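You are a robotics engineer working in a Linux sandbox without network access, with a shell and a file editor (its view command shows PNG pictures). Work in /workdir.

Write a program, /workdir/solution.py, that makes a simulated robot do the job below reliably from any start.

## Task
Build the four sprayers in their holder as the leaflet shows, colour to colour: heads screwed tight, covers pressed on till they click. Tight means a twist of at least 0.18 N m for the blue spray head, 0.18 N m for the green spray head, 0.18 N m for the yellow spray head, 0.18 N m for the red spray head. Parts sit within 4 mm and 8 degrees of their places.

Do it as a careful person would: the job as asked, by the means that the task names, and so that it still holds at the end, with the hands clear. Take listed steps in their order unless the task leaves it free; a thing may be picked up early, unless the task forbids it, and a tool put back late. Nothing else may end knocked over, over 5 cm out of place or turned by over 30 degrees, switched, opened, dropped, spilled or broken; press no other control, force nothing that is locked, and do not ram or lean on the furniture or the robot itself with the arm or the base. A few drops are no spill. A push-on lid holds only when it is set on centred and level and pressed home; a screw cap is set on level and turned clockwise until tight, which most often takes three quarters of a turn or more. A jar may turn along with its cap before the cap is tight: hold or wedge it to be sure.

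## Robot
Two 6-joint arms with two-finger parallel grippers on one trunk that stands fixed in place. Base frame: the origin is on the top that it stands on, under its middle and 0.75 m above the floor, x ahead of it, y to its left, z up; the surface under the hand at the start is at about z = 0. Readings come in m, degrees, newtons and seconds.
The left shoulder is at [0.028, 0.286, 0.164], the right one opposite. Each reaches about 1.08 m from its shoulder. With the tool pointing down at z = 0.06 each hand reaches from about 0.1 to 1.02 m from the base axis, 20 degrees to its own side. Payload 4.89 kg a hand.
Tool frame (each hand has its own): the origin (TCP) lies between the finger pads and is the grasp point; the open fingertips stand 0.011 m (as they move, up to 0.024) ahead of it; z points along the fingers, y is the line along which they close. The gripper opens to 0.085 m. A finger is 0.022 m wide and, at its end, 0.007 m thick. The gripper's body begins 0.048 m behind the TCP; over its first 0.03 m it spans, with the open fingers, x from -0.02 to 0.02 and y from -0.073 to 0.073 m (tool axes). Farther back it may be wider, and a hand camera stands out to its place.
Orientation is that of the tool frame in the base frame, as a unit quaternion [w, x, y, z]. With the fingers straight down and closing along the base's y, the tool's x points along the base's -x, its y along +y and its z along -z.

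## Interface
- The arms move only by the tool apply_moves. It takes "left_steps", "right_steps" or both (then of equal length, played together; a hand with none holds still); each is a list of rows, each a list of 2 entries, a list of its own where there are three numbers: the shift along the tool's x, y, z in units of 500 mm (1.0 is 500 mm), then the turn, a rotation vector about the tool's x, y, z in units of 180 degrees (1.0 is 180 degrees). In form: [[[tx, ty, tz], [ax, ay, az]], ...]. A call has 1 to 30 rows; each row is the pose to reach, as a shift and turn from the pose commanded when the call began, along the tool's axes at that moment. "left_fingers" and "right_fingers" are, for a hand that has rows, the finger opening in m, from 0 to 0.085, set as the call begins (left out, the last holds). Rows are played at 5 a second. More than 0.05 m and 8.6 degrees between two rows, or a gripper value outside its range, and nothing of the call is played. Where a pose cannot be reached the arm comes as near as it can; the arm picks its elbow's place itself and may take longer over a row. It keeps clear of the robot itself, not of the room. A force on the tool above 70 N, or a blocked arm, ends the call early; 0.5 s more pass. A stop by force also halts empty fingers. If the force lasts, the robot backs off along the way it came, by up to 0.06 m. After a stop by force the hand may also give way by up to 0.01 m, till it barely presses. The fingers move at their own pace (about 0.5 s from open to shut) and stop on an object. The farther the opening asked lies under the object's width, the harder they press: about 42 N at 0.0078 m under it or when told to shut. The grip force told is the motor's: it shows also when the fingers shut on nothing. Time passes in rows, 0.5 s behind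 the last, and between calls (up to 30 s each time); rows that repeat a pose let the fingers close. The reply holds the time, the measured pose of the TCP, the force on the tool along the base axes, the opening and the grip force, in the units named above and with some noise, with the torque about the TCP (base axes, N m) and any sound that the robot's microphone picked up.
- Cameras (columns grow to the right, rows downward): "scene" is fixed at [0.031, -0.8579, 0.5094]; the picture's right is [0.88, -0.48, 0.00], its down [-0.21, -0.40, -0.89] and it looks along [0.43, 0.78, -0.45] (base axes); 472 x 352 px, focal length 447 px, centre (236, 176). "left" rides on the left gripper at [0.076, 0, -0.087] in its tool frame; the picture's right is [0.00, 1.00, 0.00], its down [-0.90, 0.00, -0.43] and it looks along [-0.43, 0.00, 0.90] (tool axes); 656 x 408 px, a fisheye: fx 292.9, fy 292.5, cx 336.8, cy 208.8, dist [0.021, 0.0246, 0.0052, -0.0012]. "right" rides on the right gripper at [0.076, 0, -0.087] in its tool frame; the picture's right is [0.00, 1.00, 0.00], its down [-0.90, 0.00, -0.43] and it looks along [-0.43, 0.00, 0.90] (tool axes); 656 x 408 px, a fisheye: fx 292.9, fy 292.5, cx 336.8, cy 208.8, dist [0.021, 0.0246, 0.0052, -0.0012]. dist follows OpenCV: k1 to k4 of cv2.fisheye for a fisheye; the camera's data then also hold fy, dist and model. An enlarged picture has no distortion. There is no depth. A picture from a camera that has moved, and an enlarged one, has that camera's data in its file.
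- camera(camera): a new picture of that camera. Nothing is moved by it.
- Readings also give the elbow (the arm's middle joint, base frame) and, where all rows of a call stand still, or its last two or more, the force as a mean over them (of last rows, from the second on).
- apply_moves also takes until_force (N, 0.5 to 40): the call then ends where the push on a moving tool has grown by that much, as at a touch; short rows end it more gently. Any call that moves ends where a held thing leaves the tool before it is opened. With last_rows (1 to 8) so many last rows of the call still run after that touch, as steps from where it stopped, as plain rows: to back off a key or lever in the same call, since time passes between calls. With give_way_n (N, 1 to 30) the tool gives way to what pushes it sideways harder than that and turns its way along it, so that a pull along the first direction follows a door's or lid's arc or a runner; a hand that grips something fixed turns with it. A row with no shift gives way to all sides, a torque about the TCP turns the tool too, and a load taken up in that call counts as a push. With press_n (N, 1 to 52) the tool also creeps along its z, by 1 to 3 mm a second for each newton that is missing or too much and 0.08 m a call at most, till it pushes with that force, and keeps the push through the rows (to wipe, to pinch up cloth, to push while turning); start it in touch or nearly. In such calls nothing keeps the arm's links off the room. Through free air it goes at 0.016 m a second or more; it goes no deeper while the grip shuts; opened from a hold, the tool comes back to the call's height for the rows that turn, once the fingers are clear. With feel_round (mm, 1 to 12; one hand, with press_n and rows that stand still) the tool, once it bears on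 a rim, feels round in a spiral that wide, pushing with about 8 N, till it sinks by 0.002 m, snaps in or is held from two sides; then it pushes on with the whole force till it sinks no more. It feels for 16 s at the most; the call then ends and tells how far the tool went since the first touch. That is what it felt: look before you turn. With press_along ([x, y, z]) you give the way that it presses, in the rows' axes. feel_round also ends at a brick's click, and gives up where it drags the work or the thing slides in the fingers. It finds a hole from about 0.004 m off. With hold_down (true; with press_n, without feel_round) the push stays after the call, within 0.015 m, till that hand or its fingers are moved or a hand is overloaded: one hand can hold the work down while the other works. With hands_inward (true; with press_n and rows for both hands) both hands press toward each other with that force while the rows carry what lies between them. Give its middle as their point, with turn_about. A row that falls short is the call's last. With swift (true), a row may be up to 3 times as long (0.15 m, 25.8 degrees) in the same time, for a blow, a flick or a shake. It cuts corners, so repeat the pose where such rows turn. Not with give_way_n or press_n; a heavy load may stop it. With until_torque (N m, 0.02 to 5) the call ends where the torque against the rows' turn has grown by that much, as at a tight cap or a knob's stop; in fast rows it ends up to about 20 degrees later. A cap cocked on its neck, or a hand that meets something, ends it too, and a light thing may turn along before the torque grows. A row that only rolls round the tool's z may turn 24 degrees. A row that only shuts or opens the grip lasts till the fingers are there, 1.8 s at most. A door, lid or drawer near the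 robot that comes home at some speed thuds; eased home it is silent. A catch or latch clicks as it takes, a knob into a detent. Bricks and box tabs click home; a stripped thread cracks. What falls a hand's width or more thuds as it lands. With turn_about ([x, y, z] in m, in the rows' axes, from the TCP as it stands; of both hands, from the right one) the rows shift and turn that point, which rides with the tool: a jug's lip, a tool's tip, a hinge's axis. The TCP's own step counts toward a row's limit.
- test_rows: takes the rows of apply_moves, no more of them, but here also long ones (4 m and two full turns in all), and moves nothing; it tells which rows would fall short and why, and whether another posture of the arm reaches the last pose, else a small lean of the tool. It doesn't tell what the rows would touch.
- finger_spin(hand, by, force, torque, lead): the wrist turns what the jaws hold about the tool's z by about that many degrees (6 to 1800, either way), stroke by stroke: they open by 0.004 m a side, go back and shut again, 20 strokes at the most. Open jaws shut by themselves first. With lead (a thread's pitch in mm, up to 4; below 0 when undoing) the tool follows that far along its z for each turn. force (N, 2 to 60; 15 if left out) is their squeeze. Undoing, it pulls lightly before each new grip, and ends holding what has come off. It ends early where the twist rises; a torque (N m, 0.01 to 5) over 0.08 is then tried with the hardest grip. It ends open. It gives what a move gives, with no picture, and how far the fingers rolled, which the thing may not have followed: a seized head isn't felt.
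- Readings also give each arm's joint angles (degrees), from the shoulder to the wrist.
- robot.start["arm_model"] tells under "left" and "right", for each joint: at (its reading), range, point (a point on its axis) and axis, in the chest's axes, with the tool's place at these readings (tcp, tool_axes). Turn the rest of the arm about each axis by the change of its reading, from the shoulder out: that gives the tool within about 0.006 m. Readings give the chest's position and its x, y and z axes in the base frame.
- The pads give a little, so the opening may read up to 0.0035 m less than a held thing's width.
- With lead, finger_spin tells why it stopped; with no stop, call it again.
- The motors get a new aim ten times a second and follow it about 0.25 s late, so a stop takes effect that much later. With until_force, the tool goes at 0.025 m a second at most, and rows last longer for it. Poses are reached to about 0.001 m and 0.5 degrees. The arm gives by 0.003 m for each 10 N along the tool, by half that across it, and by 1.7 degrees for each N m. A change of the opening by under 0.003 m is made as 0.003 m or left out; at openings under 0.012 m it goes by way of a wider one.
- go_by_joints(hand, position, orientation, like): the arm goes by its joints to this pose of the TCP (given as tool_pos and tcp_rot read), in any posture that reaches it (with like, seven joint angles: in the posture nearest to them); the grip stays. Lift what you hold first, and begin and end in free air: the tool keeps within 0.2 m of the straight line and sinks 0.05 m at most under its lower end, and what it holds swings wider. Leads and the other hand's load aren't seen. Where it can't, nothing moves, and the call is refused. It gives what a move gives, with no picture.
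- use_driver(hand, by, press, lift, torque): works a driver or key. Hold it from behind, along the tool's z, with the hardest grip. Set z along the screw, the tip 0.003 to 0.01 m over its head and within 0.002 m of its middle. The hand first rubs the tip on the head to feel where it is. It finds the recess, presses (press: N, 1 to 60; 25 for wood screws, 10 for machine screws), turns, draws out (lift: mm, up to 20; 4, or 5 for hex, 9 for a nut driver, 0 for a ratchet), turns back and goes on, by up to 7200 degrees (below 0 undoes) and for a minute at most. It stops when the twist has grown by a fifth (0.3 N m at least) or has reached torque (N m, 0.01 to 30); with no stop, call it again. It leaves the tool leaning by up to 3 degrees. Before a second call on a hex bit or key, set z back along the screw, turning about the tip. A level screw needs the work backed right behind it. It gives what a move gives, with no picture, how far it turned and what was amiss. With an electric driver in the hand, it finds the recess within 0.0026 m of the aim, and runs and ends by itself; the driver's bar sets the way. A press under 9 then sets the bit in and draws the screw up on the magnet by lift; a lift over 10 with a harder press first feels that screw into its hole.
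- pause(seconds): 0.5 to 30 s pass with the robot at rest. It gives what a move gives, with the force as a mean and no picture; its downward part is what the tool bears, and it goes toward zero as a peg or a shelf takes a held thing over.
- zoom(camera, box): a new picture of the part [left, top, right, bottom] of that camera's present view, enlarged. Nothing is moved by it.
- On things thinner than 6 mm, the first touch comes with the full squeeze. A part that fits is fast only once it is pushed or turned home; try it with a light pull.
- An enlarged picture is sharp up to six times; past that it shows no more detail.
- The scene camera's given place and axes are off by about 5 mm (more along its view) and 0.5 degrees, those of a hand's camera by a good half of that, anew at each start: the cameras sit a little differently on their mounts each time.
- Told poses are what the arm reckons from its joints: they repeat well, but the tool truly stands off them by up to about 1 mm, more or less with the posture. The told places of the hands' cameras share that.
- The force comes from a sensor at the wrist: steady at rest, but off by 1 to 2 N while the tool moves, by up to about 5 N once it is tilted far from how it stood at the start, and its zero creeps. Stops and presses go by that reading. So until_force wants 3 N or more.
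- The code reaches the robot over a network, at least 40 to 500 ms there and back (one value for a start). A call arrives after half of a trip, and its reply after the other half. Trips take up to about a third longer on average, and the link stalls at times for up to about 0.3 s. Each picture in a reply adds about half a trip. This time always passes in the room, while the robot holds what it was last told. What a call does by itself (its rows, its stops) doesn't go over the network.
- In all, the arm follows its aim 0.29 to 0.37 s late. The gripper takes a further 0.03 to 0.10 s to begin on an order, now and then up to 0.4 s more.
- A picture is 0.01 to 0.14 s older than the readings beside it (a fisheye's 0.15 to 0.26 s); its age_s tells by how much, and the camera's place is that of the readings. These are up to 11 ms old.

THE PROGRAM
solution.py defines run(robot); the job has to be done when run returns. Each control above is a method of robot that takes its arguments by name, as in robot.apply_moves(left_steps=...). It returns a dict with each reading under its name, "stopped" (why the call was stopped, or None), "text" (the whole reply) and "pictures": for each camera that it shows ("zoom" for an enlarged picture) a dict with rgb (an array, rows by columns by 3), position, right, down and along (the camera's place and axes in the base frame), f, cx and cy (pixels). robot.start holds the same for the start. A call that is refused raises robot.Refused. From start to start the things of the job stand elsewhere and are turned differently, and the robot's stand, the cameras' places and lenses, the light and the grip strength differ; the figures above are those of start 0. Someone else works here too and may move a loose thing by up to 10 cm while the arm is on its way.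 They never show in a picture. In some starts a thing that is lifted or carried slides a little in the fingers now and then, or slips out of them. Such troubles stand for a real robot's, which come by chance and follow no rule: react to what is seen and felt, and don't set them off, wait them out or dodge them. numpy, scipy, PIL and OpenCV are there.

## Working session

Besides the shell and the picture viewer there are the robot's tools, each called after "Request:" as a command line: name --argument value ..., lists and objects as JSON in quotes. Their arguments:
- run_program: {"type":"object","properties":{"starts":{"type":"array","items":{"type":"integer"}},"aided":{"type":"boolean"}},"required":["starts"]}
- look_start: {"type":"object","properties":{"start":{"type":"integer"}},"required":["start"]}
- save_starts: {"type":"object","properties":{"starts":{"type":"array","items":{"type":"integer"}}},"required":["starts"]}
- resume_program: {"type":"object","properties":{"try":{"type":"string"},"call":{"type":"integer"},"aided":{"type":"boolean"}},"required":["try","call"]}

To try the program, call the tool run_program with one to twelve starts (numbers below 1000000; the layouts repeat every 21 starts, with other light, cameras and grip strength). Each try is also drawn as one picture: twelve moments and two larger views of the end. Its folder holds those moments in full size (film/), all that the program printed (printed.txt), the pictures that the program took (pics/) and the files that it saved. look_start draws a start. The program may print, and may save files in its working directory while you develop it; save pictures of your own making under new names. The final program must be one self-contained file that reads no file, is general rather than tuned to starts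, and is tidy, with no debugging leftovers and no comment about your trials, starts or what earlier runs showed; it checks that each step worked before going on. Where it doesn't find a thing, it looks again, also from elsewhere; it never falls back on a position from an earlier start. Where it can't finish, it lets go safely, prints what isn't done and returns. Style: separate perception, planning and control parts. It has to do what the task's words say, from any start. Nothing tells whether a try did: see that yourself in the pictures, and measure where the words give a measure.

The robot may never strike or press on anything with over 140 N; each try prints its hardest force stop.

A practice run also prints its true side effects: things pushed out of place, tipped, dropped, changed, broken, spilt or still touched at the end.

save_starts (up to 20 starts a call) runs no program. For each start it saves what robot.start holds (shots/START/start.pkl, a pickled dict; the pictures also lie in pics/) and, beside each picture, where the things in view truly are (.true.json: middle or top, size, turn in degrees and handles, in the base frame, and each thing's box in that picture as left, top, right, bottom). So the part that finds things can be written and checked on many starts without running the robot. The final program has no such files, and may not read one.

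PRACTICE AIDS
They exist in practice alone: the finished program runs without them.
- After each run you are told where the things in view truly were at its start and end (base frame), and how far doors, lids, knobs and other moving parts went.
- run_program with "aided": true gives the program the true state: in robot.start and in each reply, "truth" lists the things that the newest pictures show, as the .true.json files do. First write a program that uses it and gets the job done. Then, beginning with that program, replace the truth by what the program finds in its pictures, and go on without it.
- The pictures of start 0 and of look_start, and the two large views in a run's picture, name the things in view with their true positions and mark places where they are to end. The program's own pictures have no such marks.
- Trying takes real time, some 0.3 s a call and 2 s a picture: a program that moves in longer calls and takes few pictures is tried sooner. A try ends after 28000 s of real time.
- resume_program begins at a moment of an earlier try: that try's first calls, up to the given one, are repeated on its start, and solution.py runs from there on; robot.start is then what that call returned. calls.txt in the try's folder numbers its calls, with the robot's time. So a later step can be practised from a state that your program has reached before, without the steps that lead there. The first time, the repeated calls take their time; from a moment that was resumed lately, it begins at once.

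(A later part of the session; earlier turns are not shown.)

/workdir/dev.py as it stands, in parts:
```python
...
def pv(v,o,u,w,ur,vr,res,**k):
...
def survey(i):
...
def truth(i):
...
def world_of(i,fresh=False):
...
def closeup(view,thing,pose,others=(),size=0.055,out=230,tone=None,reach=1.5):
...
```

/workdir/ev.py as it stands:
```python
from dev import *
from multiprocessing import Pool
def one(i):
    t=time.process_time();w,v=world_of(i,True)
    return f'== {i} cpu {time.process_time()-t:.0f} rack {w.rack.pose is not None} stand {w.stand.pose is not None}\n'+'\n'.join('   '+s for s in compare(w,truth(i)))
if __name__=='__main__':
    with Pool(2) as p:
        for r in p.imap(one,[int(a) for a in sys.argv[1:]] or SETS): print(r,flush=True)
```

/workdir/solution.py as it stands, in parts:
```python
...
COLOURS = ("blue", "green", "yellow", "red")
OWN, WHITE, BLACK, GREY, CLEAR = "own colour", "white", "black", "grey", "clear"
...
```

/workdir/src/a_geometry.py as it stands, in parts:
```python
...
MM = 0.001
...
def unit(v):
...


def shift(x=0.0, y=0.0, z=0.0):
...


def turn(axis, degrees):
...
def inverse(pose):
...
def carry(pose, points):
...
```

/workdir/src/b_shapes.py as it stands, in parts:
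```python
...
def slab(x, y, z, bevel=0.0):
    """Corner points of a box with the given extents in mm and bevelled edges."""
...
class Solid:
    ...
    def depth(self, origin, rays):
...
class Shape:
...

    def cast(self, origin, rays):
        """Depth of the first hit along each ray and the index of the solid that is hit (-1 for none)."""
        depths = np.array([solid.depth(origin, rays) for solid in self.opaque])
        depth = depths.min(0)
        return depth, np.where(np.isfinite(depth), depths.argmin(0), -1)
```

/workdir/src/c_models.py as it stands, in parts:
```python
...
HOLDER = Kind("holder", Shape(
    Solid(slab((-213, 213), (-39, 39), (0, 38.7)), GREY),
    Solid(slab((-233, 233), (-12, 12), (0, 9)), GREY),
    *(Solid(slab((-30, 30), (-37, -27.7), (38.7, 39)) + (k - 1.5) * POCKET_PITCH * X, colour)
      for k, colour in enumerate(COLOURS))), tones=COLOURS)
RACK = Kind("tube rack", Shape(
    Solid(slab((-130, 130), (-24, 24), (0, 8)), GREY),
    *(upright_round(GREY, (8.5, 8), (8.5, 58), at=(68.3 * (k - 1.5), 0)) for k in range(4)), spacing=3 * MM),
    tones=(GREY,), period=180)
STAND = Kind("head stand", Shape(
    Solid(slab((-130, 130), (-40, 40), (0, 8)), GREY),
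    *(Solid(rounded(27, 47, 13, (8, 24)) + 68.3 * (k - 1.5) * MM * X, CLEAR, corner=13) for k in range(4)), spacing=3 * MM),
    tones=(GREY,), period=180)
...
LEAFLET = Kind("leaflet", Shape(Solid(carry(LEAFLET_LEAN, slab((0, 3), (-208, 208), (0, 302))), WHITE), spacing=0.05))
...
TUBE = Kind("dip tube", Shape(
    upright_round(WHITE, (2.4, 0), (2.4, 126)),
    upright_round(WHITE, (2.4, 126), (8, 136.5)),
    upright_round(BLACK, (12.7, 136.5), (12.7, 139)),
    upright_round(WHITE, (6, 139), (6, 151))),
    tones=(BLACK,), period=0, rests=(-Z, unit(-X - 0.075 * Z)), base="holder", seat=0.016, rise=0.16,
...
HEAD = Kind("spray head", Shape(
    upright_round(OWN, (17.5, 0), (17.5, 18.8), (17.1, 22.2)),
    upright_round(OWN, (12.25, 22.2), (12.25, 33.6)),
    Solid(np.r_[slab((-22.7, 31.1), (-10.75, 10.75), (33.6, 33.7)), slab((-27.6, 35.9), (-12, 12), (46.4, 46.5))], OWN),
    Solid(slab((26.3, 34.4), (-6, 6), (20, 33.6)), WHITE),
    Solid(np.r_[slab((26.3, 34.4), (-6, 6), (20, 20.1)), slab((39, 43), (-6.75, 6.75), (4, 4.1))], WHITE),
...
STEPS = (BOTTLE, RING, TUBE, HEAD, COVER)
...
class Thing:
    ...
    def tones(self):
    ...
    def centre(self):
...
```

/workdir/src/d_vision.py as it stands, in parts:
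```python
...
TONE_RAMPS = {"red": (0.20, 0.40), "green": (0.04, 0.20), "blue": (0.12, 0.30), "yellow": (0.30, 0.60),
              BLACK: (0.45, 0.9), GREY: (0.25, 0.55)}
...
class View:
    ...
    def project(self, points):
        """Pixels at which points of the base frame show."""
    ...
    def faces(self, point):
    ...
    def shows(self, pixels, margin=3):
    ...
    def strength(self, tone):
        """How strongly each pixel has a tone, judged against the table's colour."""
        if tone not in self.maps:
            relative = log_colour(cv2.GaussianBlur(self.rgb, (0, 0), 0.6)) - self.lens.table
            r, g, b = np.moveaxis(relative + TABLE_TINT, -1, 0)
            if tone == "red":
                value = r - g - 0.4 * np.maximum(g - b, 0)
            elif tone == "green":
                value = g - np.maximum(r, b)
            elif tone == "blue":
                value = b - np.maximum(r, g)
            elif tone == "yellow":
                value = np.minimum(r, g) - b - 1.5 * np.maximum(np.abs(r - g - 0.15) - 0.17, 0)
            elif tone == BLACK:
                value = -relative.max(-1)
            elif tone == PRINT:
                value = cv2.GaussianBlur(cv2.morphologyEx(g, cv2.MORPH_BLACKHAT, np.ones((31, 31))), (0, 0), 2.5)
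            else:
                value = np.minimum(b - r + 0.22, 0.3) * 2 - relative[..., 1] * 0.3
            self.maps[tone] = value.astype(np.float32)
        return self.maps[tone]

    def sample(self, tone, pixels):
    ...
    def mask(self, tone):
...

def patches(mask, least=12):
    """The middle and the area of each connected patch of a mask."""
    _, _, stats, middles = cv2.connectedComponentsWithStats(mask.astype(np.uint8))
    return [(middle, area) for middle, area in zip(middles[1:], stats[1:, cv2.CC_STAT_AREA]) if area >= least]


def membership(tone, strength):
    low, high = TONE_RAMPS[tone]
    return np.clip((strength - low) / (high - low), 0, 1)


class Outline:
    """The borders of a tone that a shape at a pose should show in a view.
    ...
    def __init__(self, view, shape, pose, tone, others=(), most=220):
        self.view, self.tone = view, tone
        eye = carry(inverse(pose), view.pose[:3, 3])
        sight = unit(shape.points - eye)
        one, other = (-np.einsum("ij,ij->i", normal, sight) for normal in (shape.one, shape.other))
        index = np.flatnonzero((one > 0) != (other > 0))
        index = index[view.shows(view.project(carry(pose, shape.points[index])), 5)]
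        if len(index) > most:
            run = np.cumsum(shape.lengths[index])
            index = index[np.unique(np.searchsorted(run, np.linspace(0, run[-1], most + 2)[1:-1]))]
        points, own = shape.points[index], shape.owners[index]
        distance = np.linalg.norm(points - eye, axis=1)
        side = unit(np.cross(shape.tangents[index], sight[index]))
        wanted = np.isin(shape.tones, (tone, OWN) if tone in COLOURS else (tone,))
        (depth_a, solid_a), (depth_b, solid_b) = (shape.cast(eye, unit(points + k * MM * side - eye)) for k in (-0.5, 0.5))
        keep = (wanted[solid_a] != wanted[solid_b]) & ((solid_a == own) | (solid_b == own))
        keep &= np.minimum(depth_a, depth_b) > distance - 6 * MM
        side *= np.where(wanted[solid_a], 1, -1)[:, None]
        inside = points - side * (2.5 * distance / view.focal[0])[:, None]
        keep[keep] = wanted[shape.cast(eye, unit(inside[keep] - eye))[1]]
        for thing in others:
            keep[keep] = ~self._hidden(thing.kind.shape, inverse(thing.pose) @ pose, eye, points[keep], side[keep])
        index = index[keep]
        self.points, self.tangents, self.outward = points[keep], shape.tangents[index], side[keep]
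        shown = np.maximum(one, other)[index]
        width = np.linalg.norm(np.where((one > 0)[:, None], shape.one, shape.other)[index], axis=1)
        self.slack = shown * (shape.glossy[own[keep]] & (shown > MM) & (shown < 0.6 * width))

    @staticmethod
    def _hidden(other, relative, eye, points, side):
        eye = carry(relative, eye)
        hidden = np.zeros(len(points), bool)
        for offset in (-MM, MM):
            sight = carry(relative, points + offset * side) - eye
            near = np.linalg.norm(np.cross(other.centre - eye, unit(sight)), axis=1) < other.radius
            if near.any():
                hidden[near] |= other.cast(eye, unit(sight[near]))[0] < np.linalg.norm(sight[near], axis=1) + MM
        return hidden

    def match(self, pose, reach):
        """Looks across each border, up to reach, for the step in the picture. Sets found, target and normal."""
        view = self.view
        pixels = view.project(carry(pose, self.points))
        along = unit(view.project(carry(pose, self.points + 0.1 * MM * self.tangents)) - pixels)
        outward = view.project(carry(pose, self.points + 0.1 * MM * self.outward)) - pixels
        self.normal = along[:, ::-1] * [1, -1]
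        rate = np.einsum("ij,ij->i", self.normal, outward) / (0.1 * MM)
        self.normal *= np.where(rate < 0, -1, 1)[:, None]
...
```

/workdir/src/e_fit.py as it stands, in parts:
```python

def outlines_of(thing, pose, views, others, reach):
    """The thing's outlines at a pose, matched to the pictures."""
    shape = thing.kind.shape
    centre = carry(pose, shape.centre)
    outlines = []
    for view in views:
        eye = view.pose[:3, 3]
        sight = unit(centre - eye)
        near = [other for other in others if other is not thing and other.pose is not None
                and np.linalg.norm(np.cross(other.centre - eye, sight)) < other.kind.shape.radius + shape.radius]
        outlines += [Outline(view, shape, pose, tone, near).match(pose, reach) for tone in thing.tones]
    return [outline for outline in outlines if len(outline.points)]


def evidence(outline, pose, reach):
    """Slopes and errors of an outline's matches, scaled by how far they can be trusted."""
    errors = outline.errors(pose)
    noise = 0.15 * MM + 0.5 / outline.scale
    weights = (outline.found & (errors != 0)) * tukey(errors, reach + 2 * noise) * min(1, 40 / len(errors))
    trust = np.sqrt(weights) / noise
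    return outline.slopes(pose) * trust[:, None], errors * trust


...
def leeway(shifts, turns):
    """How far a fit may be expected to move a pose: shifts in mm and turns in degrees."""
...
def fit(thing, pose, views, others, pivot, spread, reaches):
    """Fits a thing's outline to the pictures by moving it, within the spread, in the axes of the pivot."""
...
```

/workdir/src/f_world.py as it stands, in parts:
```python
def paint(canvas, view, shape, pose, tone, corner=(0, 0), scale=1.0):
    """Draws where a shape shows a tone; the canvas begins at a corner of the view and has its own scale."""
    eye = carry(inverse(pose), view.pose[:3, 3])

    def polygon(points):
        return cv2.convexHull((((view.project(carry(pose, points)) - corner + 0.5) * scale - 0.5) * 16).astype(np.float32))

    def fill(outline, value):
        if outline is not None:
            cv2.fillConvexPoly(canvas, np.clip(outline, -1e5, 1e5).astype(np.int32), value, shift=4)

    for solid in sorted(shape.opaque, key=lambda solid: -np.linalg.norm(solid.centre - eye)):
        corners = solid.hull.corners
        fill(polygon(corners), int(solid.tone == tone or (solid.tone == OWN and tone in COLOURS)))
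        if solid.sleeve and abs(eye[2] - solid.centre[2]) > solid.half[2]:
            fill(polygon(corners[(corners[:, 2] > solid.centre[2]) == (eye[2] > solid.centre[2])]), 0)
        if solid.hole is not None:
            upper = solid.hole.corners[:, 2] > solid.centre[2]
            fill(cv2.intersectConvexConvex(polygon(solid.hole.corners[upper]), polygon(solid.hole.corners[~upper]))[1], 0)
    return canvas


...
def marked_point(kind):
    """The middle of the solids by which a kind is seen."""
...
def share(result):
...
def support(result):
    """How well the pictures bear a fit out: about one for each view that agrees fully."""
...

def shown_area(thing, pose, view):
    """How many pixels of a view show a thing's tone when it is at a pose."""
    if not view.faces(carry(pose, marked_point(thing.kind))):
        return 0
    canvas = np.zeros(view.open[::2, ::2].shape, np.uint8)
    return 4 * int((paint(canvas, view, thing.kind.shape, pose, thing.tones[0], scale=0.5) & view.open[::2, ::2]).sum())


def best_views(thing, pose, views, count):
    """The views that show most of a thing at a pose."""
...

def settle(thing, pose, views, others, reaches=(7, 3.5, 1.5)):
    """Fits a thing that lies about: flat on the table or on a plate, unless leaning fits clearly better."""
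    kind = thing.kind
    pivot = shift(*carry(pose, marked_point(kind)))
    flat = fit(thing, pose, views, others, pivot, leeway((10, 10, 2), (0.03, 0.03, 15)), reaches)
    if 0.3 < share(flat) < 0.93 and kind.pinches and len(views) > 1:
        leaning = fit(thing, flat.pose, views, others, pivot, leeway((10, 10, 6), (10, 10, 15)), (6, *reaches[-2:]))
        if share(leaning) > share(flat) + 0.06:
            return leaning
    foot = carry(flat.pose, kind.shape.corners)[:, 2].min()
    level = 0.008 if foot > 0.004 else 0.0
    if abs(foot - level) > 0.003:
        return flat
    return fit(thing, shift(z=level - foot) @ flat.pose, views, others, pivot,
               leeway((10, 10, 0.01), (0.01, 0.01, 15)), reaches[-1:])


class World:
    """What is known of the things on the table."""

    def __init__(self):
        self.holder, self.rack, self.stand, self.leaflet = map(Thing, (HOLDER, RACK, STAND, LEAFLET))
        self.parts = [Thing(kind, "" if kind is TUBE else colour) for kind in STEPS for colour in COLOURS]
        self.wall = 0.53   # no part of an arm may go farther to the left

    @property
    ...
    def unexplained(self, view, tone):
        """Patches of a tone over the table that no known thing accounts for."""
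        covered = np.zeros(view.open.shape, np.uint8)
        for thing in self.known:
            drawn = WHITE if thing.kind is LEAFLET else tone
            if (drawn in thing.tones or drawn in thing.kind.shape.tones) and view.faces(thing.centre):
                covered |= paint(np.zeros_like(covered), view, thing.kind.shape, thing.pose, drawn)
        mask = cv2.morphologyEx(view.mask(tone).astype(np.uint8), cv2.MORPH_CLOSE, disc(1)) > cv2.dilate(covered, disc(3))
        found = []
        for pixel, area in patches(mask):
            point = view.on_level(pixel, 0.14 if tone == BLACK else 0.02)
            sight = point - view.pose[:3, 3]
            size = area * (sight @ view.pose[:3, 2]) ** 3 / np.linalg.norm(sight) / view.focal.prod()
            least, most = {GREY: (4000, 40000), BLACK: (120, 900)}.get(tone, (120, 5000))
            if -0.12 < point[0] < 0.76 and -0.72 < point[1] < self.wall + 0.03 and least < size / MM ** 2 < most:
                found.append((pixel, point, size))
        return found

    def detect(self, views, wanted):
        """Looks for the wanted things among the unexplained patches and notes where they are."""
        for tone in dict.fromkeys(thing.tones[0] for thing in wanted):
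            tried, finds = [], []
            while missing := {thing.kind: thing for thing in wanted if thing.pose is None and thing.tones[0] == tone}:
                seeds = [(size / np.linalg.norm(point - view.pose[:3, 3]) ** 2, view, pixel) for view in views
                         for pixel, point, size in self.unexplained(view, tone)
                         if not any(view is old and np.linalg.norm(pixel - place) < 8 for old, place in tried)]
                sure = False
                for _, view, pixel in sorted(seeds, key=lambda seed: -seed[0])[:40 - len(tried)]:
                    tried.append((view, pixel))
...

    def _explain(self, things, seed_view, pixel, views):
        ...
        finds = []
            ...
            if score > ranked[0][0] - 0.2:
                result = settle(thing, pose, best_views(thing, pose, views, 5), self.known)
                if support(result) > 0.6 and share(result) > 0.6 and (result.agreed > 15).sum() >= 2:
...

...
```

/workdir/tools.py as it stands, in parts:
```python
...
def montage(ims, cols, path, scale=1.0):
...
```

```bash
cd /workdir && cat > sub.py <<'E'
def sub(p,a,b):
    p='/workdir/src/'+[f for f in __import__('os').listdir('/workdir/src') if f.startswith(p)][0]
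    s=open(p).read();assert s.count(a)==1,(p,a,s.count(a));open(p,'w').write(s.replace(a,b))
def block(p,a,b,new):
    p='/workdir/src/'+[f for f in __import__('os').listdir('/workdir/src') if f.startswith(p)][0]
    s=open(p).read();i=s.index(a);j=s.index(b,i) if b else len(s);open(p,'w').write(s[:i]+new+s[j:])
E
python - <<'E'
from sub import *
sub('d','''            elif tone == PRINT:''','''            elif tone == WHITE:
                value = np.minimum(r, b)
            elif tone == PRINT:''')
sub('f','''        fill(polygon(corners), int(solid.tone == tone or (solid.tone == OWN and tone in COLOURS)))''','''        fill(polygon(corners), int(tone in (None, solid.tone) or (solid.tone == OWN and tone in COLOURS)))''')
sub('f','''"""Draws where a shape shows a tone; the canvas''','''"""Draws where a shape shows a tone (or any); the canvas''')
sub('f','''            drawn = WHITE if thing.kind is LEAFLET else tone
            if (drawn in thing.tones or drawn in thing.kind.shape.tones) and view.faces(thing.centre):
''','''            drawn = tone if tone in COLOURS and thing.kind is not LEAFLET else None
            if drawn in (None, *thing.tones) and view.faces(thing.centre):
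''')
sub('f','''        for tone in dict.fromkeys(thing.tones[0] for thing in wanted):
''','''        for tone in (GREY, *COLOURS, BLACK):
''')
sub('f','''        for pixel, area in patches(mask):
''','''        for pixel, area in patches(mask, core=view.strength(tone) > np.interp(0.85, (0, 1), TONE_RAMPS[tone])):
''')
block('d','def patches','def membership','''def patches(mask, least=12, core=None):
    """The middle and the area of each connected patch of a mask that has some pixels in the core."""
    count, labels, stats, middles = cv2.connectedComponentsWithStats(mask.astype(np.uint8))
    areas = stats[:, cv2.CC_STAT_AREA]
    cores = areas if core is None else np.bincount(labels[core], minlength=count)
    return [(middles[k], areas[k]) for k in range(1, count) if areas[k] >= least and cores[k] >= 0.2 * areas[k]]


''')
block('f','def settle','class World','''def level_under(point, things):
    """The height of the plate that a point is over, or of the table."""
    for thing in things:
        if thing.kind in (RACK, STAND):
            plate = thing.kind.shape.solids[0]
            if np.all(np.abs(carry(inverse(thing.pose), point) - plate.centre)[:2] < plate.half[:2]):
                return 2 * plate.half[2]
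    return 0.0


def nozzle_first(pose, views):
    """A head's colour looks nearly the same from both ends; this is the pose that has the white nozzle right."""
    plate, nozzle = HEAD.shape.solids[2], HEAD.shape.solids[-1]
    poses = pose, pose @ shift(2 * plate.centre[0]) @ turn(Z, 180)
    whiteness = np.zeros(2)
    for view in views:
        pixels = view.project(np.array([carry(p, nozzle.centre + 0.5 * (nozzle.hull.corners - nozzle.centre)) for p in poses]))
        if view.shows(pixels).all():
            whiteness += np.sort(view.sample(WHITE, pixels))[:, -12:].mean(1)
    return poses[whiteness.argmax()]


def settle(thing, pose, views, others, reaches=(7, 3.5, 1.5)):
    """Fits a thing that lies about: flat on the table or on a plate, unless leaning fits clearly better."""
    kind = thing.kind
    pivot = shift(*carry(pose, marked_point(kind)))
    pose = fit(thing, pose, views, others, pivot, leeway((10, 10, 2), (0.01, 0.01, 15)), reaches[:-1]).pose
    if kind is HEAD:
        pose = nozzle_first(pose, views)
    level = level_under(pose[:3, 3], others) if kind.pinches else 0.0
    lowered = shift(z=level - carry(pose, kind.shape.corners)[:, 2].min()) @ pose
    flat = fit(thing, lowered, views, others, pivot, leeway((10, 10, 0.01), (0.01, 0.01, 15)), reaches[-2:])
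    if 0.25 < share(flat) < 0.92 and kind.pinches and len(views) > 1:
        leaning = fit(thing, pose, views, others, pivot, leeway((10, 10, 6), (10, 10, 15)), (6, *reaches[-2:]))
        if share(leaning) > share(flat) + 0.08 and carry(leaning.pose, kind.shape.corners)[:, 2].min() > -3 * MM:
            return leaning
    return flat


''')
E
OMP_NUM_THREADS=1 OPENBLAS_NUM_THREADS=1 python ev.py
```

```text
== 0 cpu 21 rack True stand True
   yellow bottle: err [0.  2.3 0. ] yaw 0 tilt 0/0
   yellow spray head: err [ 0.6  2.9 -2.3] yaw 1 tilt 0/5
== 1 cpu 18 rack True stand True
   red spray head: ? [0.245 0.243 0.037] tilt 0 z 8
== 2 cpu 25 rack True stand True
   dip tube: MISSING
   green spray head: err [-0.3 -0.4 -1.2] yaw -1 tilt 2/0
== 3 cpu 17 rack True stand True

== 4 cpu 19 rack True stand True
   yellow bottle: err [1.5 2.  0. ] yaw 3 tilt 0/0
   dip tube: err [0.5 1.8 0.5] yaw 0 tilt 0/0
   red spray head: ? [0.337 0.304 0.037] tilt 0 z 8
== 7 cpu 19 rack True stand True
   blue pump cover: MISSING
== 8 cpu 17 rack True stand True
   yellow spray head: ? [0.321 0.361 0.033] tilt 16 z 9
== 9 cpu 27 rack True stand True
   red neck ring: err [-0.3 -1.8 -0.5] yaw 0 tilt 0/0
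   dip tube: err [ 0.3 -2.   0.5] yaw 0 tilt 0/0
   dip tube: err [-0.4 -1.9  0.5] yaw 0 tilt 0/1
   dip tube: err [-0.6 -1.9  0.5] yaw 0 tilt 0/1
== 13 cpu 16 rack True stand True
   red spray head: ? [0.327 0.408 0.037] tilt 0 z 8
== 14 cpu 17 rack True stand True
   blue bottle: err [-0.  2.  0.] yaw 0 tilt 0/0
   yellow pump cover: ? [ 0.184 -0.2    0.008] tilt 1 z 0
== 19 cpu 22 rack True stand False
   yellow spray head: ? [0.47  0.397 0.033] tilt 6 z 3
   red spray head: ? [0.328 0.385 0.032] tilt 13 z 6
```

```bash
cd /workdir && cat > t.py <<'E'
from dev import *
ims=[]
def tp(i,name,n=0):
    x=[x for x in truth(i) if x['name']==name][n];k=[k for k in STEPS if k.name.split()[-1]==name.split()[-1]][0]
    return Thing(k,name.split()[0] if k is not TUBE else ''),shift(*x['centre'])@turn(Z,x['yaw'])@shift(*-k.shape.centre)
w,_=world_of(2);print([t.centre for t in w.parts[8:12] if t.pose is not None],[x['centre'] for x in truth(2) if x['name']=='dip tube'])
for n in range(4):
    t,p=tp(2,'dip tube',n)
    if all(np.linalg.norm(q.pose[:3,3]-p[:3,3])>0.02 for q in w.parts[8:12] if q.pose is not None): break
views,h=survey(2);vs=best_views(t,p,views,8);r=settle(t,p,vs[:5],w.known);print(r[1:],support(r))
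ims+=[closeup(v,t,p,size=0.04,out=190) for v in vs]+[np.zeros((380,190,3),np.uint8)]*(8-len(vs))
w,_=world_of(7);t,p=tp(7,'blue pump cover');views,h=survey(7);vs=best_views(t,p,views,8);r=settle(t,p,vs[:5],w.known);print(p[:3,3],r[1:],support(r))
ims+=[closeup(v,t,p,size=0.06,out=190) for v in vs]+[np.zeros((380,190,3),np.uint8)]*(8-len(vs))
w,_=world_of(19);views,h=survey(19);t=w.stand;p=shift(*h.pose[:3,3]+[0.025,0.325,0]);vs=best_views(t,p,views,8);r=settle(t,p,vs[:5],w.known);print(r,support(r))
ims+=[closeup(v,t,r.pose,size=0.18,out=190) for v in vs]+[np.zeros((380,190,3),np.uint8)]*(8-len(vs))
montage(ims,8,'tmp/a.png')
E
python t.py
```

```text
[array([ 0.2661, -0.3808,  0.0835]), array([ 0.4017, -0.381 ,  0.0835]), array([ 0.4716, -0.3812,  0.0835])] [[0.267, -0.38, 0.083], [0.336, -0.38, 0.083], [0.403, -0.38, 0.083], [0.472, -0.381, 0.083]]
(array([63, 52, 48]), array([63, 53, 52])) 1.78
[0.341  0.214  0.0002] (array([21, 31, 80, 22, 33]), array([ 98,  38, 103, 102,  33])) 0.3979710144927535
Fit(pose=array([[ 1.    , -0.004 , -0.    ,  0.3712],
       [ 0.004 ,  1.    ,  0.0001,  0.4564],
       [ 0.    , -0.0001,  1.    ,  0.    ],
       [ 0.    ,  0.    ,  0.    ,  1.    ]]), agreed=array([ 97, 106,  67,  43,  68]), expected=array([192, 193,  68,  67, 116])) 0.8112343285569863
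```

View /workdir/tmp/a.png

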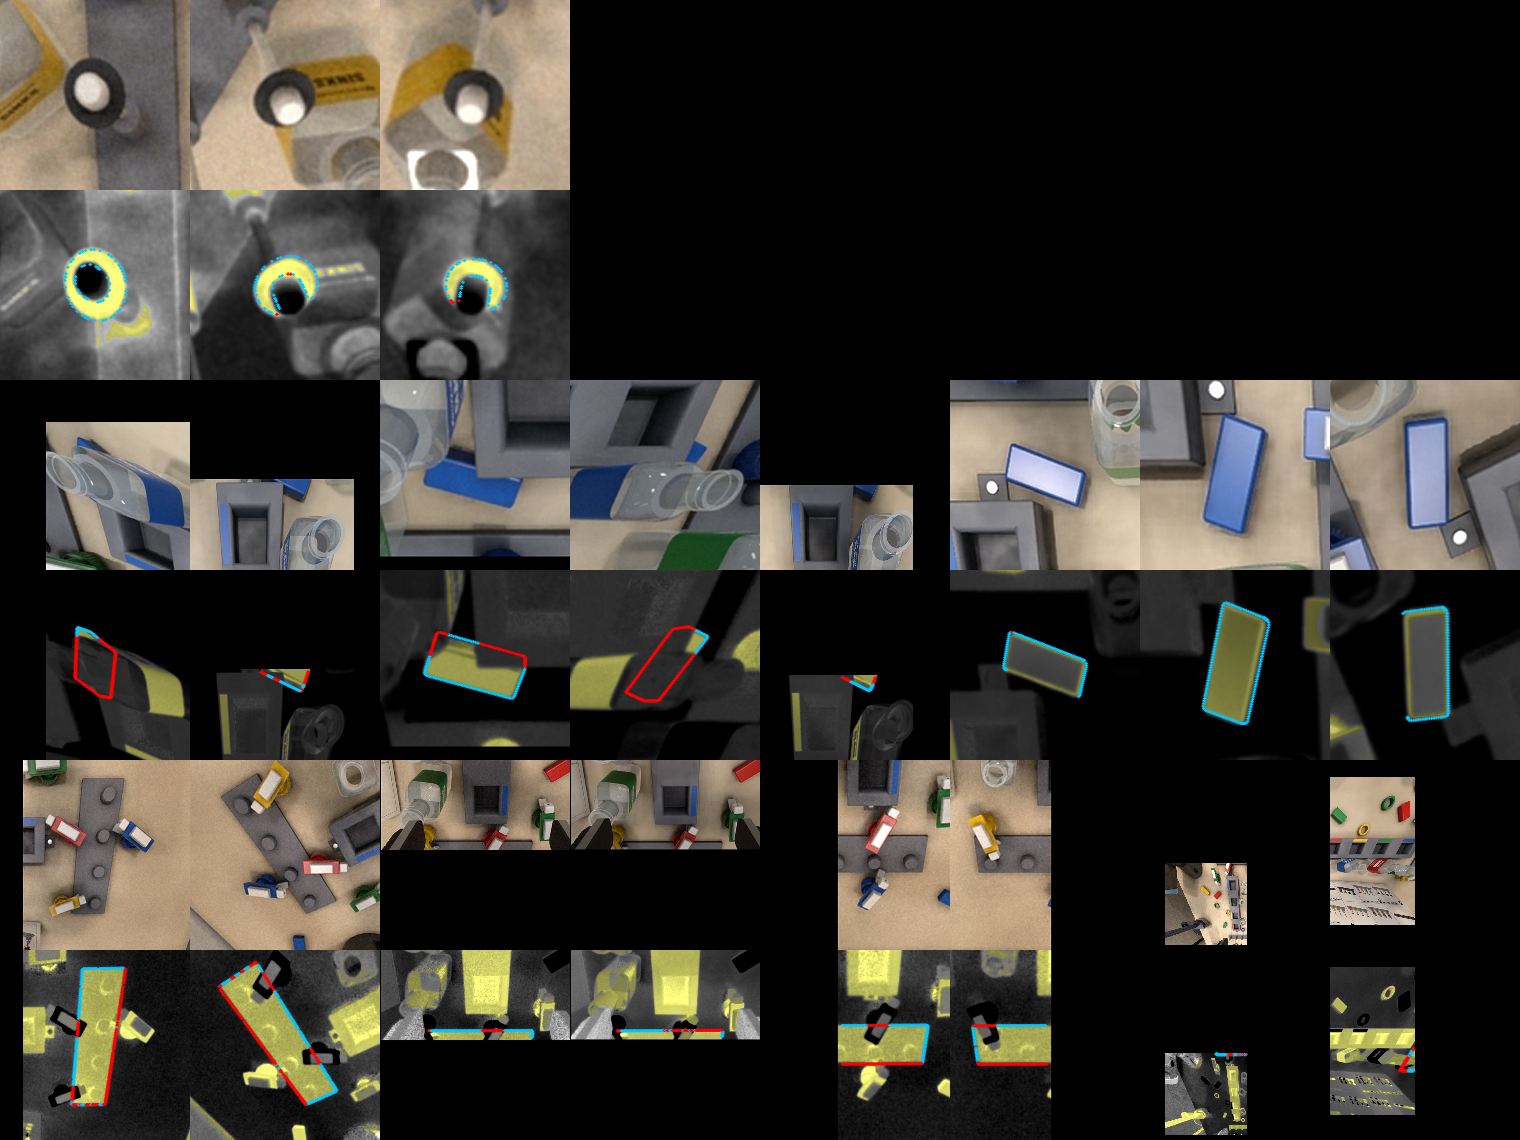

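```bash
cd /workdir && cat > t.py <<'E'
from dev import *
ims=[]
for i in (19,0,13):
    views,h=survey(i);t=Thing(STAND);p=shift(*h.pose[:3,3]+[0.025,0.325,0]);v=best_views(t,p,views,1)[0]
    ims.append(pv(v,p[:3,3]+[0,0,0.008],X,Y,(-0.16,0.16),(-0.07,0.07),0.00035))
    t=Thing(RACK);p=shift(*h.pose[:3,3]+[0.025,-0.31,0]);v=best_views(t,p,views,1)[0]
    ims.append(pv(v,p[:3,3]+[0,0,0.008],X,Y,(-0.16,0.16),(-0.07,0.07),0.00035))
montage(ims,2,'tmp/a.png')
E
python t.py
```

```text
(no output)
```

View /workdir/tmp/a.png

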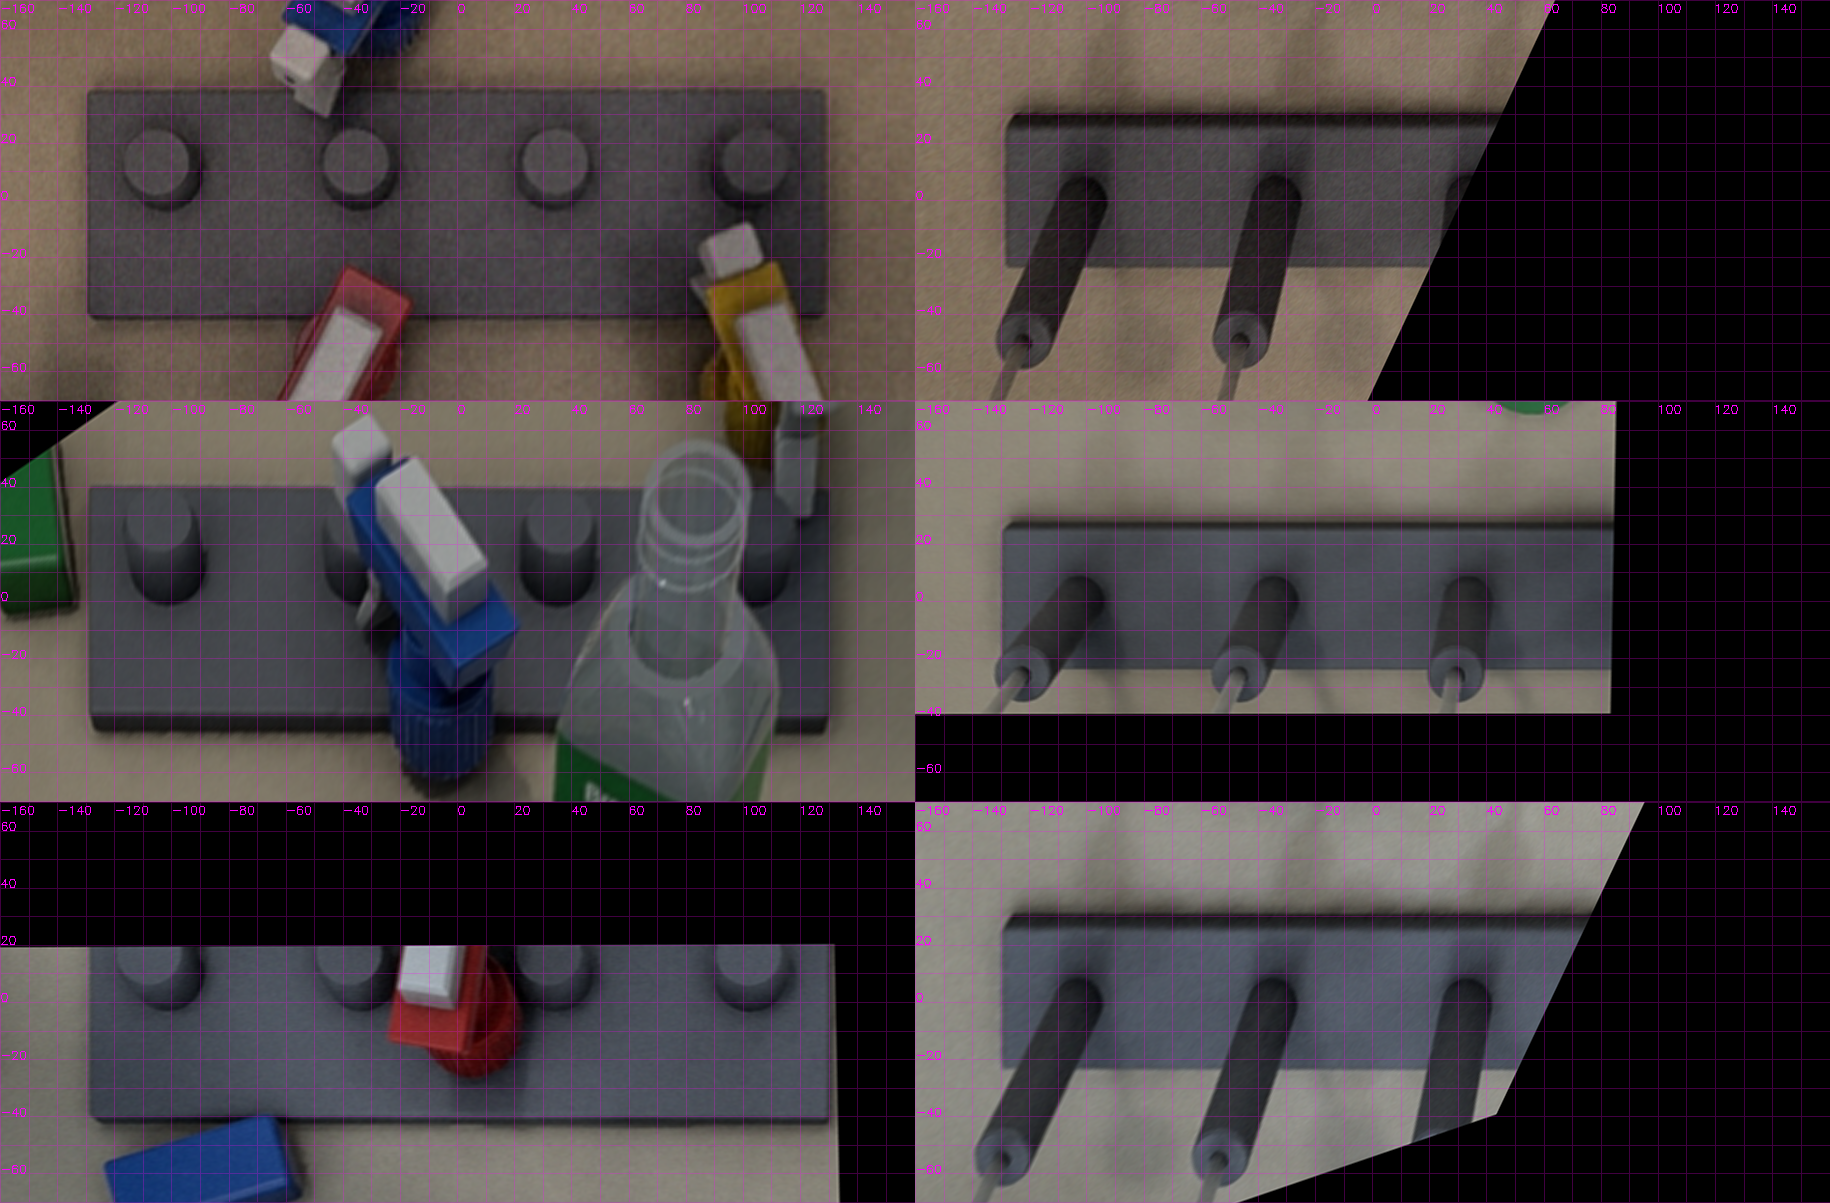

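```bash
cd /workdir && python - <<'E'
from sub import *
sub('c','slab((-130, 130), (-40, 40), (0, 8))','slab((-129, 129), (-39.3, 39.3), (0, 8))')
sub('c','slab((-130, 130), (-24, 24), (0, 8))','slab((-129, 129), (-24, 24), (0, 8))')
sub('b','''    def cast(self, origin, rays):
''','''    def blocks(self, origin, points):
        """Which of some points lie behind the shape or within it."""
        distance = np.linalg.norm(points - origin, axis=1)
        rays = (points - origin) / distance[:, None]
        hidden = np.linalg.norm(np.cross(self.centre - origin, rays), axis=1) < self.radius
        if hidden.any():
            hidden[hidden] = np.min([solid.depth(origin, rays[hidden]) for solid in self.solids], axis=0) < distance[hidden] + MM
        return hidden

    def cast(self, origin, rays):
''')
sub('d','''            keep[keep] = ~self._hidden(thing.kind.shape, inverse(thing.pose) @ pose, eye, points[keep], side[keep])
''','''            relative = inverse(thing.pose) @ pose
            for offset in (-MM, MM):
                keep[keep] = ~thing.kind.shape.blocks(carry(relative, eye), carry(relative, (points + offset * side)[keep]))
''')
block('d','    @staticmethod\n    def _hidden','    def match','')
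block('e','def outlines_of','def evidence','''def in_line(thing, pose, view, others):
    """The other things that may stand between a view's camera and a thing at a pose."""
    shape, eye = thing.kind.shape, view.pose[:3, 3]
    sight = unit(carry(pose, shape.centre) - eye)
    return [other for other in others if other is not thing and other.pose is not None
            and np.linalg.norm(np.cross(other.centre - eye, sight)) < other.kind.shape.radius + shape.radius]


def outlines_of(thing, pose, views, others, reach):
    """The thing's outlines at a pose, matched to the pictures."""
    outlines = [Outline(view, thing.kind.shape, pose, tone, in_line(thing, pose, view, others)).match(pose, reach)
                for view in views for tone in thing.tones]
    return [outline for outline in outlines if len(outline.points)]


''')
block('f','def shown_area','def level_under','''def shown_area(thing, pose, view, others):
    """How many pixels of a view show a thing's tone when it is at a pose."""
    eye, mark = view.pose[:3, 3], carry(pose, marked_point(thing.kind))
    if not view.faces(mark):
        return 0
    canvas = np.zeros(view.open[::2, ::2].shape, np.uint8)
    pixels = 2 * np.argwhere(paint(canvas, view, thing.kind.shape, pose, thing.tones[0], scale=0.5) & view.open[::2, ::2])
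    if not len(pixels):
        return 0
    points = eye + view.rays(pixels[::len(pixels) // 30 + 1, ::-1]) * (np.linalg.norm(mark - eye) - 0.01)
    hidden = np.zeros(len(points), bool)
    for other in in_line(thing, pose, view, others):
        hidden |= other.kind.shape.blocks(carry(inverse(other.pose), eye), carry(inverse(other.pose), points))
    return 4 * len(pixels) * (1 - hidden.mean()) ** 2


def best_views(thing, pose, views, others, count=5):
    """The views that show most of a thing at a pose."""
    areas = np.array([shown_area(thing, pose, view, others) for view in views])
    return [views[k] for k in np.argsort(-areas)[:count] if areas[k] > 40]


''')
sub('f','best_views(thing, pose, views, 5)','best_views(thing, pose, views, self.known)')
sub('f','''            drawn = tone if tone in COLOURS and thing.kind is not LEAFLET else None
            if drawn in (None, *thing.tones) and view.faces(thing.centre):
''','''            drawn = None if thing.kind is LEAFLET or tone == GREY or (thing.kind, tone) == (HOLDER, BLACK) else tone
            if drawn in (None, *thing.tones) and view.faces(thing.centre):
''')
sub('f','''        for tone in (GREY, *COLOURS, BLACK):
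''','''        for tone in (GREY, *COLOURS, BLACK) * 2:
''')
E
OMP_NUM_THREADS=1 OPENBLAS_NUM_THREADS=1 python ev.py
```

```text
== 0 cpu 25 rack True stand True
   yellow bottle: err [0.  2.3 0. ] yaw 0 tilt 0/0
   yellow spray head: err [ 0.6  2.9 -2.3] yaw 1 tilt 0/5
== 1 cpu 19 rack True stand True
   red spray head: ? [0.245 0.243 0.037] tilt 0 z 8
== 2 cpu 26 rack True stand True

== 3 cpu 25 rack True stand True

== 4 cpu 24 rack True stand True
   yellow bottle: err [1.5 2.  0. ] yaw 3 tilt 0/0
   red spray head: ? [0.337 0.305 0.037] tilt 0 z 8
== 7 cpu 23 rack True stand True

== 8 cpu 20 rack True stand True
   yellow spray head: ? [0.321 0.361 0.033] tilt 16 z 9
== 9 cpu 48 rack True stand True
   red neck ring: err [-0.3 -1.8 -0.5] yaw 0 tilt 0/0
   dip tube: err [-0.4 -1.8  0.5] yaw 0 tilt 0/1
   dip tube: err [-0.6 -1.9  0.5] yaw 0 tilt 0/1
   dip tube: err [ 0.3 -2.1  0.5] yaw 0 tilt 0/0
   blue spray head: err [-0.2  1.5 -0.3] yaw 1 tilt 0/4
== 13 cpu 20 rack True stand True
   red spray head: ? [0.327 0.408 0.037] tilt 0 z 8
== 14 cpu 19 rack True stand True
   blue bottle: err [-0.  2.  0.] yaw 0 tilt 0/0
   yellow pump cover: ? [ 0.184 -0.2    0.008] tilt 1 z 0
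== 19 cpu 24 rack True stand True
   yellow spray head: ? [0.47  0.398 0.031] tilt 6 z 1
   red spray head: ? [0.328 0.385 0.032] tilt 13 z 6
```

```bash
cd /workdir && cat exp/lib1.py | head -70; echo ------; cat exp/e9.py; echo ------; cat exp/e10.py; echo -----; cat exp/e8.py; tail -30 runs/016_start18/printed.txt | cut -c1-260
```

```text
def zoom(s,u=336.8,v=208.8,k=4):
    w=656/k/2;h=408/k/2
    return s.r.zoom(camera=s.n,box=[u-w,v-h,u+w,v+h])['pictures']['zoom']
Arm.zoom=zoom
def say(s,tag=''):
    p,R=s.pose()
    print(tag,s.n[0],'t',s.last['time_s'],'p',p,'yaw %.1f'%np.degrees(np.arctan2(-R[0,1],R[1,1])),'F',s.get('force'),'T',s.get('ft_torque'),'w',s.get('gripper_width'),s.get('grasp_force'),'q7',s.get('joint angles')[6],s.last['stopped'],[l for l in s.last['text'].split('\n') if not l.startswith(('left_','right_','chest','time_s'))])
Arm.say=say
def truth(rep,*words):
    for t in rep.get('truth',[]):
        if all(w in t['name'] for w in words): print('   TRUTH',{k:v for k,v in t.items() if k!='box'})
def up(a,z): a.go([a.p[0],a.p[1],z])
def say(s,tag=''):
    p,R=s.pose()
    print(tag,s.n[0],'t',s.last['time_s'],'p',p,'yaw %.1f'%np.degrees(np.arctan2(-R[0,1],R[1,1])),'F',s.get('force'),'T',s.get('ft_torque'),'w',s.get('gripper_width'),s.get('grasp_force'),'q7',s.get('joint angles')[6],(s.last['stopped'] or '')[:110],[l[:200] for l in s.last['text'].split('\n') if not l.startswith(('left','right','chest','time_s','stopped'))] or '')
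Arm.say=say
------
Y0=0
def yaw(a):
    p,R=a.pose();return np.degrees(np.arctan2(-R[0,1],R[1,1]))
def run(robot):
    L=Arm(robot,'left');R=Arm(robot,'right')
    PK=np.array([0.3458,0.1440,0])
    y0=Y0
    L.go(PK+[0,0,0.3],down(y0));L.go(PK+[0,0,0.225]-down(y0)@[0.0007,0,0],hold=2)
    L.go([L.p[0],L.p[1],0.18],until_force=5)
    L.go(hold=2,press_n=8,feel_round=3)
    tot=0
    for k in range(6):
        q=L.get('joint angles')[6];n=min(q+168,330)
        r=L.go(R=L.R@Rz(n/2),astep=12,press_n=5,until_torque=0.2)
        if not r['stopped']: r=L.go(R=L.R@Rz(n/2),astep=12,press_n=5,until_torque=0.2)
        tot+=q-L.get('joint angles')[6];print('total',tot)
        if r['stopped']:break
        z=L.p[2];y=yaw(L)
        L.go(fingers=0.045,hold=1);up(L,0.235);L.go(R=down(y+90),astep=22);L.go(PK+[0,0,0.235],down(y+180));L.go(PK+[0,0,z],until_force=4);L.go(fingers=0,hold=3)
    for k in range(30):
        r=L.go(R=L.R@Rz(3),hold=2)
        if r['stopped'] or L.get('ft_torque')[2]>0.35:break
    truth(robot.camera(camera='right'),'blue','head')
------
def run(robot):
    L=Arm(robot,'left');R=Arm(robot,'right')
    PK=np.array([0.3453,0.1446,0]);S=np.array([0.48,0.05,0.40])
    L.go(fingers=0.045,hold=1);up(L,0.3);L.go(R=down(-100),hold=2);L.zoom(336.8,208,3)
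    R.go([0.45,-0.15,0.42]);R.view(S,0.27,90,-64.5)
    L.go([0.253,0.104,0.3],down(5),fingers=0.045);up(L,0.06);L.go([0.253,0.104,0.028],until_force=5);L.go(fingers=0,hold=3);up(L,0.3)
    for y in (0,90):
        L.go(S+[0,0,0.02],down(y),hold=2);R.zoom_at(S,6);L.zoom(336.8,250,2.2)
    L.go(S+[0,0.012,0.014],Rx(-48)@down(0),hold=2);R.zoom_at(S,6);L.go(S+[0,0,0.02],down(0))
    a=np.radians(-100);C=PK+0.0041*np.array([np.cos(a),np.sin(a),0])
    L.go(C+[0,0,0.3],down(-100));L.go(C+[0,0,0.228],hold=2)
    R.view(PK+[0,0,0.19],0.29,90,-55);R.zoom_at(PK+[0,0,0.19],6)
    L.go([L.p[0],L.p[1],0.2],until_force=4)
    for f in (5,10,15,20,25,30):
        L.go(hold=4,press_n=f);print([l for l in L.last['text'].split('\n') if 'sound' in l or 'click' in l], [k for k in L.last if not k.startswith(('left','right'))])
        if f in (5,30): R.zoom_at(PK+[0,0,0.19],6)
    L.go(fingers=0.045,hold=1);up(L,0.3);R.zoom_at(PK+[0,0,0.19],6)
    truth(robot.camera(camera='right'),'blue')
-----
def run(robot):
    L=Arm(robot,'left');R=Arm(robot,'right')
    PK=np.array([0.3454,0.1447,0])
    for k in range(30):
        r=L.go(R=L.R@Rz(3),hold=2)
        if r['stopped'] or L.get('ft_torque')[2]>1.2:break
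    truth(robot.camera(camera='right'),'blue')
 l t 232.0 p [0.3467 0.1435 0.143 ] yaw -101.1 F [0.1 1.  4.7] T [-0.06  0.08  0.05] w 0.0453 0.0 q7 -76.9 stopped in row 6 (left hand): the force on the tool passed its limit at 70 N (the readings are from after the  ['stops so far: 1, the hardest at 70 N']
 l t 233.2 p [0.3464 0.1437 0.143 ] yaw -101.1 F [0.1 0.4 3.5] T [-0.02  0.03  0.  ] w 0.0453 0.1 q7 -76.9 stopped in row 1 (left hand): the force on the tool changed by as much as was asked; the commanded pose now li ['stops so far: 1, the hardest at 70 N']
 l t 235.2 p [0.3468 0.1435 0.143 ] yaw -101.1 F [-0.7  0.7  3.8] T [-0.01  0.1   0.03] w 0.04 39.0 q7 -76.9  ['stops so far: 1, the hardest at 70 N']
 l t 236.8 p [0.3469 0.1434 0.2994] yaw -101.1 F [ 0.8  0.2 -0.6] T [-0.03  0.13  0.  ] w 0.04 37.8 q7 -76.9  ['stops so far: 1, the hardest at 70 N']
 l t 240.8 p [0.4809 0.0501 0.4192] yaw -0.0 F [0.4 0.  0. ] T [ 0.01  0.07 -0.01] w 0.04 38.7 q7 27.4  ['stops so far: 1, the hardest at 70 N']
 l t 245.3 p [0.4809 0.05   0.4191] yaw 89.8 F [ 0.5  0.2 -0.3] T [-0.03  0.09  0.  ] w 0.04 38.4 q7 117.3  ['stops so far: 1, the hardest at 70 N']
 l t 249.9 p [0.4809 0.0616 0.4131] yaw -0.0 F [1.6 0.4 0.8] T [ 0.1   0.12 -0.14] w 0.04 39.0 q7 8.7  ['stops so far: 1, the hardest at 70 N']
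 l t 252.5 p [0.4808 0.0496 0.4201] yaw 0.1 F [ 0.8  0.1 -0.2] T [-0.01  0.14 -0.01] w 0.04 38.4 q7 27.7  ['stops so far: 1, the hardest at 70 N']
 l t 256.0 p [0.3453 0.1407 0.2997] yaw -100.0 F [0.9 0.2 0. ] T [-0.03  0.15  0.  ] w 0.04 38.7 q7 -75.2  ['stops so far: 1, the hardest at 70 N']
 l t 257.7 p [0.3454 0.1405 0.2281] yaw -100.0 F [ 0.4  0.  -0.3] T [0.   0.07 0.  ] w 0.04 38.5 q7 -75.2  ['stops so far: 1, the hardest at 70 N']
 r t 259.8 p [ 0.3448 -0.0273  0.2504] yaw 90.1 F [ 1.2  0.5 -0.5] T [0.05 0.1  0.12] w 0.0403 0.1 q7 -70.8  ['stops so far: 1, the hardest at 70 N']
 l t 262.2 p [0.3456 0.1406 0.1997] yaw -100.0 F [ 0.4  0.2 -0.2] T [-0.03  0.07  0.  ] w 0.04 38.5 q7 -75.2  ['stops so far: 1, the hardest at 70 N']
 l t 264.1 p [0.3451 0.1401 0.1919] yaw -100.0 F [ 0.5  0.1 -0.3] T [-0.02  0.1   0.  ] w 0.04 38.6 q7 -75.2  ['stops so far: 1, the hardest at 70 N']
[] ['stopped', 'text', 'time_s', 'chest position', 'chest axes', 'stops so far', 'truth', 'pictures']
 l t 266.4 p [0.3453 0.1401 0.1766] yaw -100.0 F [-0.1 -0.3  0.1] T [0.03 0.   0.01] w 0.04 39.1 q7 -75.1  ['stops so far: 1, the hardest at 70 N']
[] ['stopped', 'text', 'time_s', 'chest position', 'chest axes', 'stops so far', 'truth', 'pictures']
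 l t 268.2 p [0.3447 0.1406 0.1577] yaw -100.0 F [ 0.4 -0.4  0.2] T [0.08 0.06 0.01] w 0.04 38.7 q7 -75.1  ['stops so far: 1, the hardest at 70 N']
[] ['stopped', 'text', 'time_s', 'chest position', 'chest axes', 'stops so far', 'truth', 'pictures']
 l t 270.2 p [0.3455 0.1407 0.142 ] yaw -99.9 F [-1.4  4.9 21.2] T [0.17 0.26 0.04] w 0.04 38.6 q7 -75.0  ['stops so far: 1, the hardest at 70 N']
[] ['stopped', 'text', 'time_s', 'chest position', 'chest axes', 'stops so far', 'truth', 'pictures']
 l t 272.1 p [0.3455 0.1409 0.1418] yaw -99.8 F [-0.9  5.4 24.2] T [0.06 0.2  0.03] w 0.04 38.7 q7 -75.1  ['stops so far: 1, the hardest at 70 N']
[] ['stopped', 'text', 'time_s', 'chest position', 'chest axes', 'stops so far', 'truth', 'pictures']
 l t 274.0 p [0.3466 0.141  0.1419] yaw -99.8 F [-2.6  6.8 29.4] T [0.08 0.28 0.04] w 0.04 39.1 q7 -75.1  ['stops so far: 1, the hardest at 70 N']
[] ['stopped', 'text', 'time_s', 'chest position', 'chest axes', 'stops so far', 'truth', 'pictures']
 l t 277.1 p [0.3464 0.1412 0.1442] yaw -99.8 F [0.5 0.4 1.6] T [-0.05  0.09  0.  ] w 0.0453 0.0 q7 -75.1  ['stops so far: 1, the hardest at 70 N']
 l t 278.8 p [0.3449 0.1406 0.2895] yaw -99.8 F [0.2 0.  0.5] T [-0.03  0.04  0.  ] w 0.0453 0.1 q7 -75.0  ['stops so far: 1, the hardest at 70 N']
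   TRUTH {'name': 'blue label bottle', 'centre': [0.346, 0.145, 0.079], 'size': [0.056, 0.044, 0.146], 'yaw': 90.0, 'tilt': 0, 'foot_top_z': [0.006, 0.152]}
   TRUTH {'name': 'blue neck ring', 'centre': [0.346, 0.143, 0.128], 'size': [0.042, 0.04, 0.011], 'yaw': -136.0, 'tilt': 0, 'foot_top_z': [0.122, 0.133]}
   TRUTH {'name': 'blue spray head', 'centre': [0.344, 0.134, 0.163], 'size': [0.08, 0.033, 0.058], 'yaw': -97.0, 'tilt': 0, 'foot_top_z': [0.134, 0.192]}
   TRUTH {'name': 'blue pump cover', 'centre': [0.253, 0.104, 0.008], 'size': [0.062, 0.027, 0.016], 'yaw': 5.0, 'tilt': 0, 'foot_top_z': [0.0, 0.016]}
```

```bash
cd /workdir && cat > t.py <<'E'
from dev import *
ims=[]
for i in (0,):
    w,_=world_of(i);views,h=survey(i)
    for t in w.parts[:3]:
        vs=best_views(t,t.pose,views,w.known,6)
        for v in vs:
            e=carry(inverse(t.pose),v.pose[:3,3]);c=closeup(v,t,t.pose,size=0.07,out=240)[:240].copy()
            cv2.putText(c,'%.0f'%np.degrees(np.arctan2(e[1],e[0])),(5,20),0,0.7,(255,0,255),2);ims.append(c)
        ims+=[np.zeros((240,240,3),np.uint8)]*(6-len(vs))
montage(ims,6,'tmp/a.png')
E
python t.py
```

```text
(no output)
```

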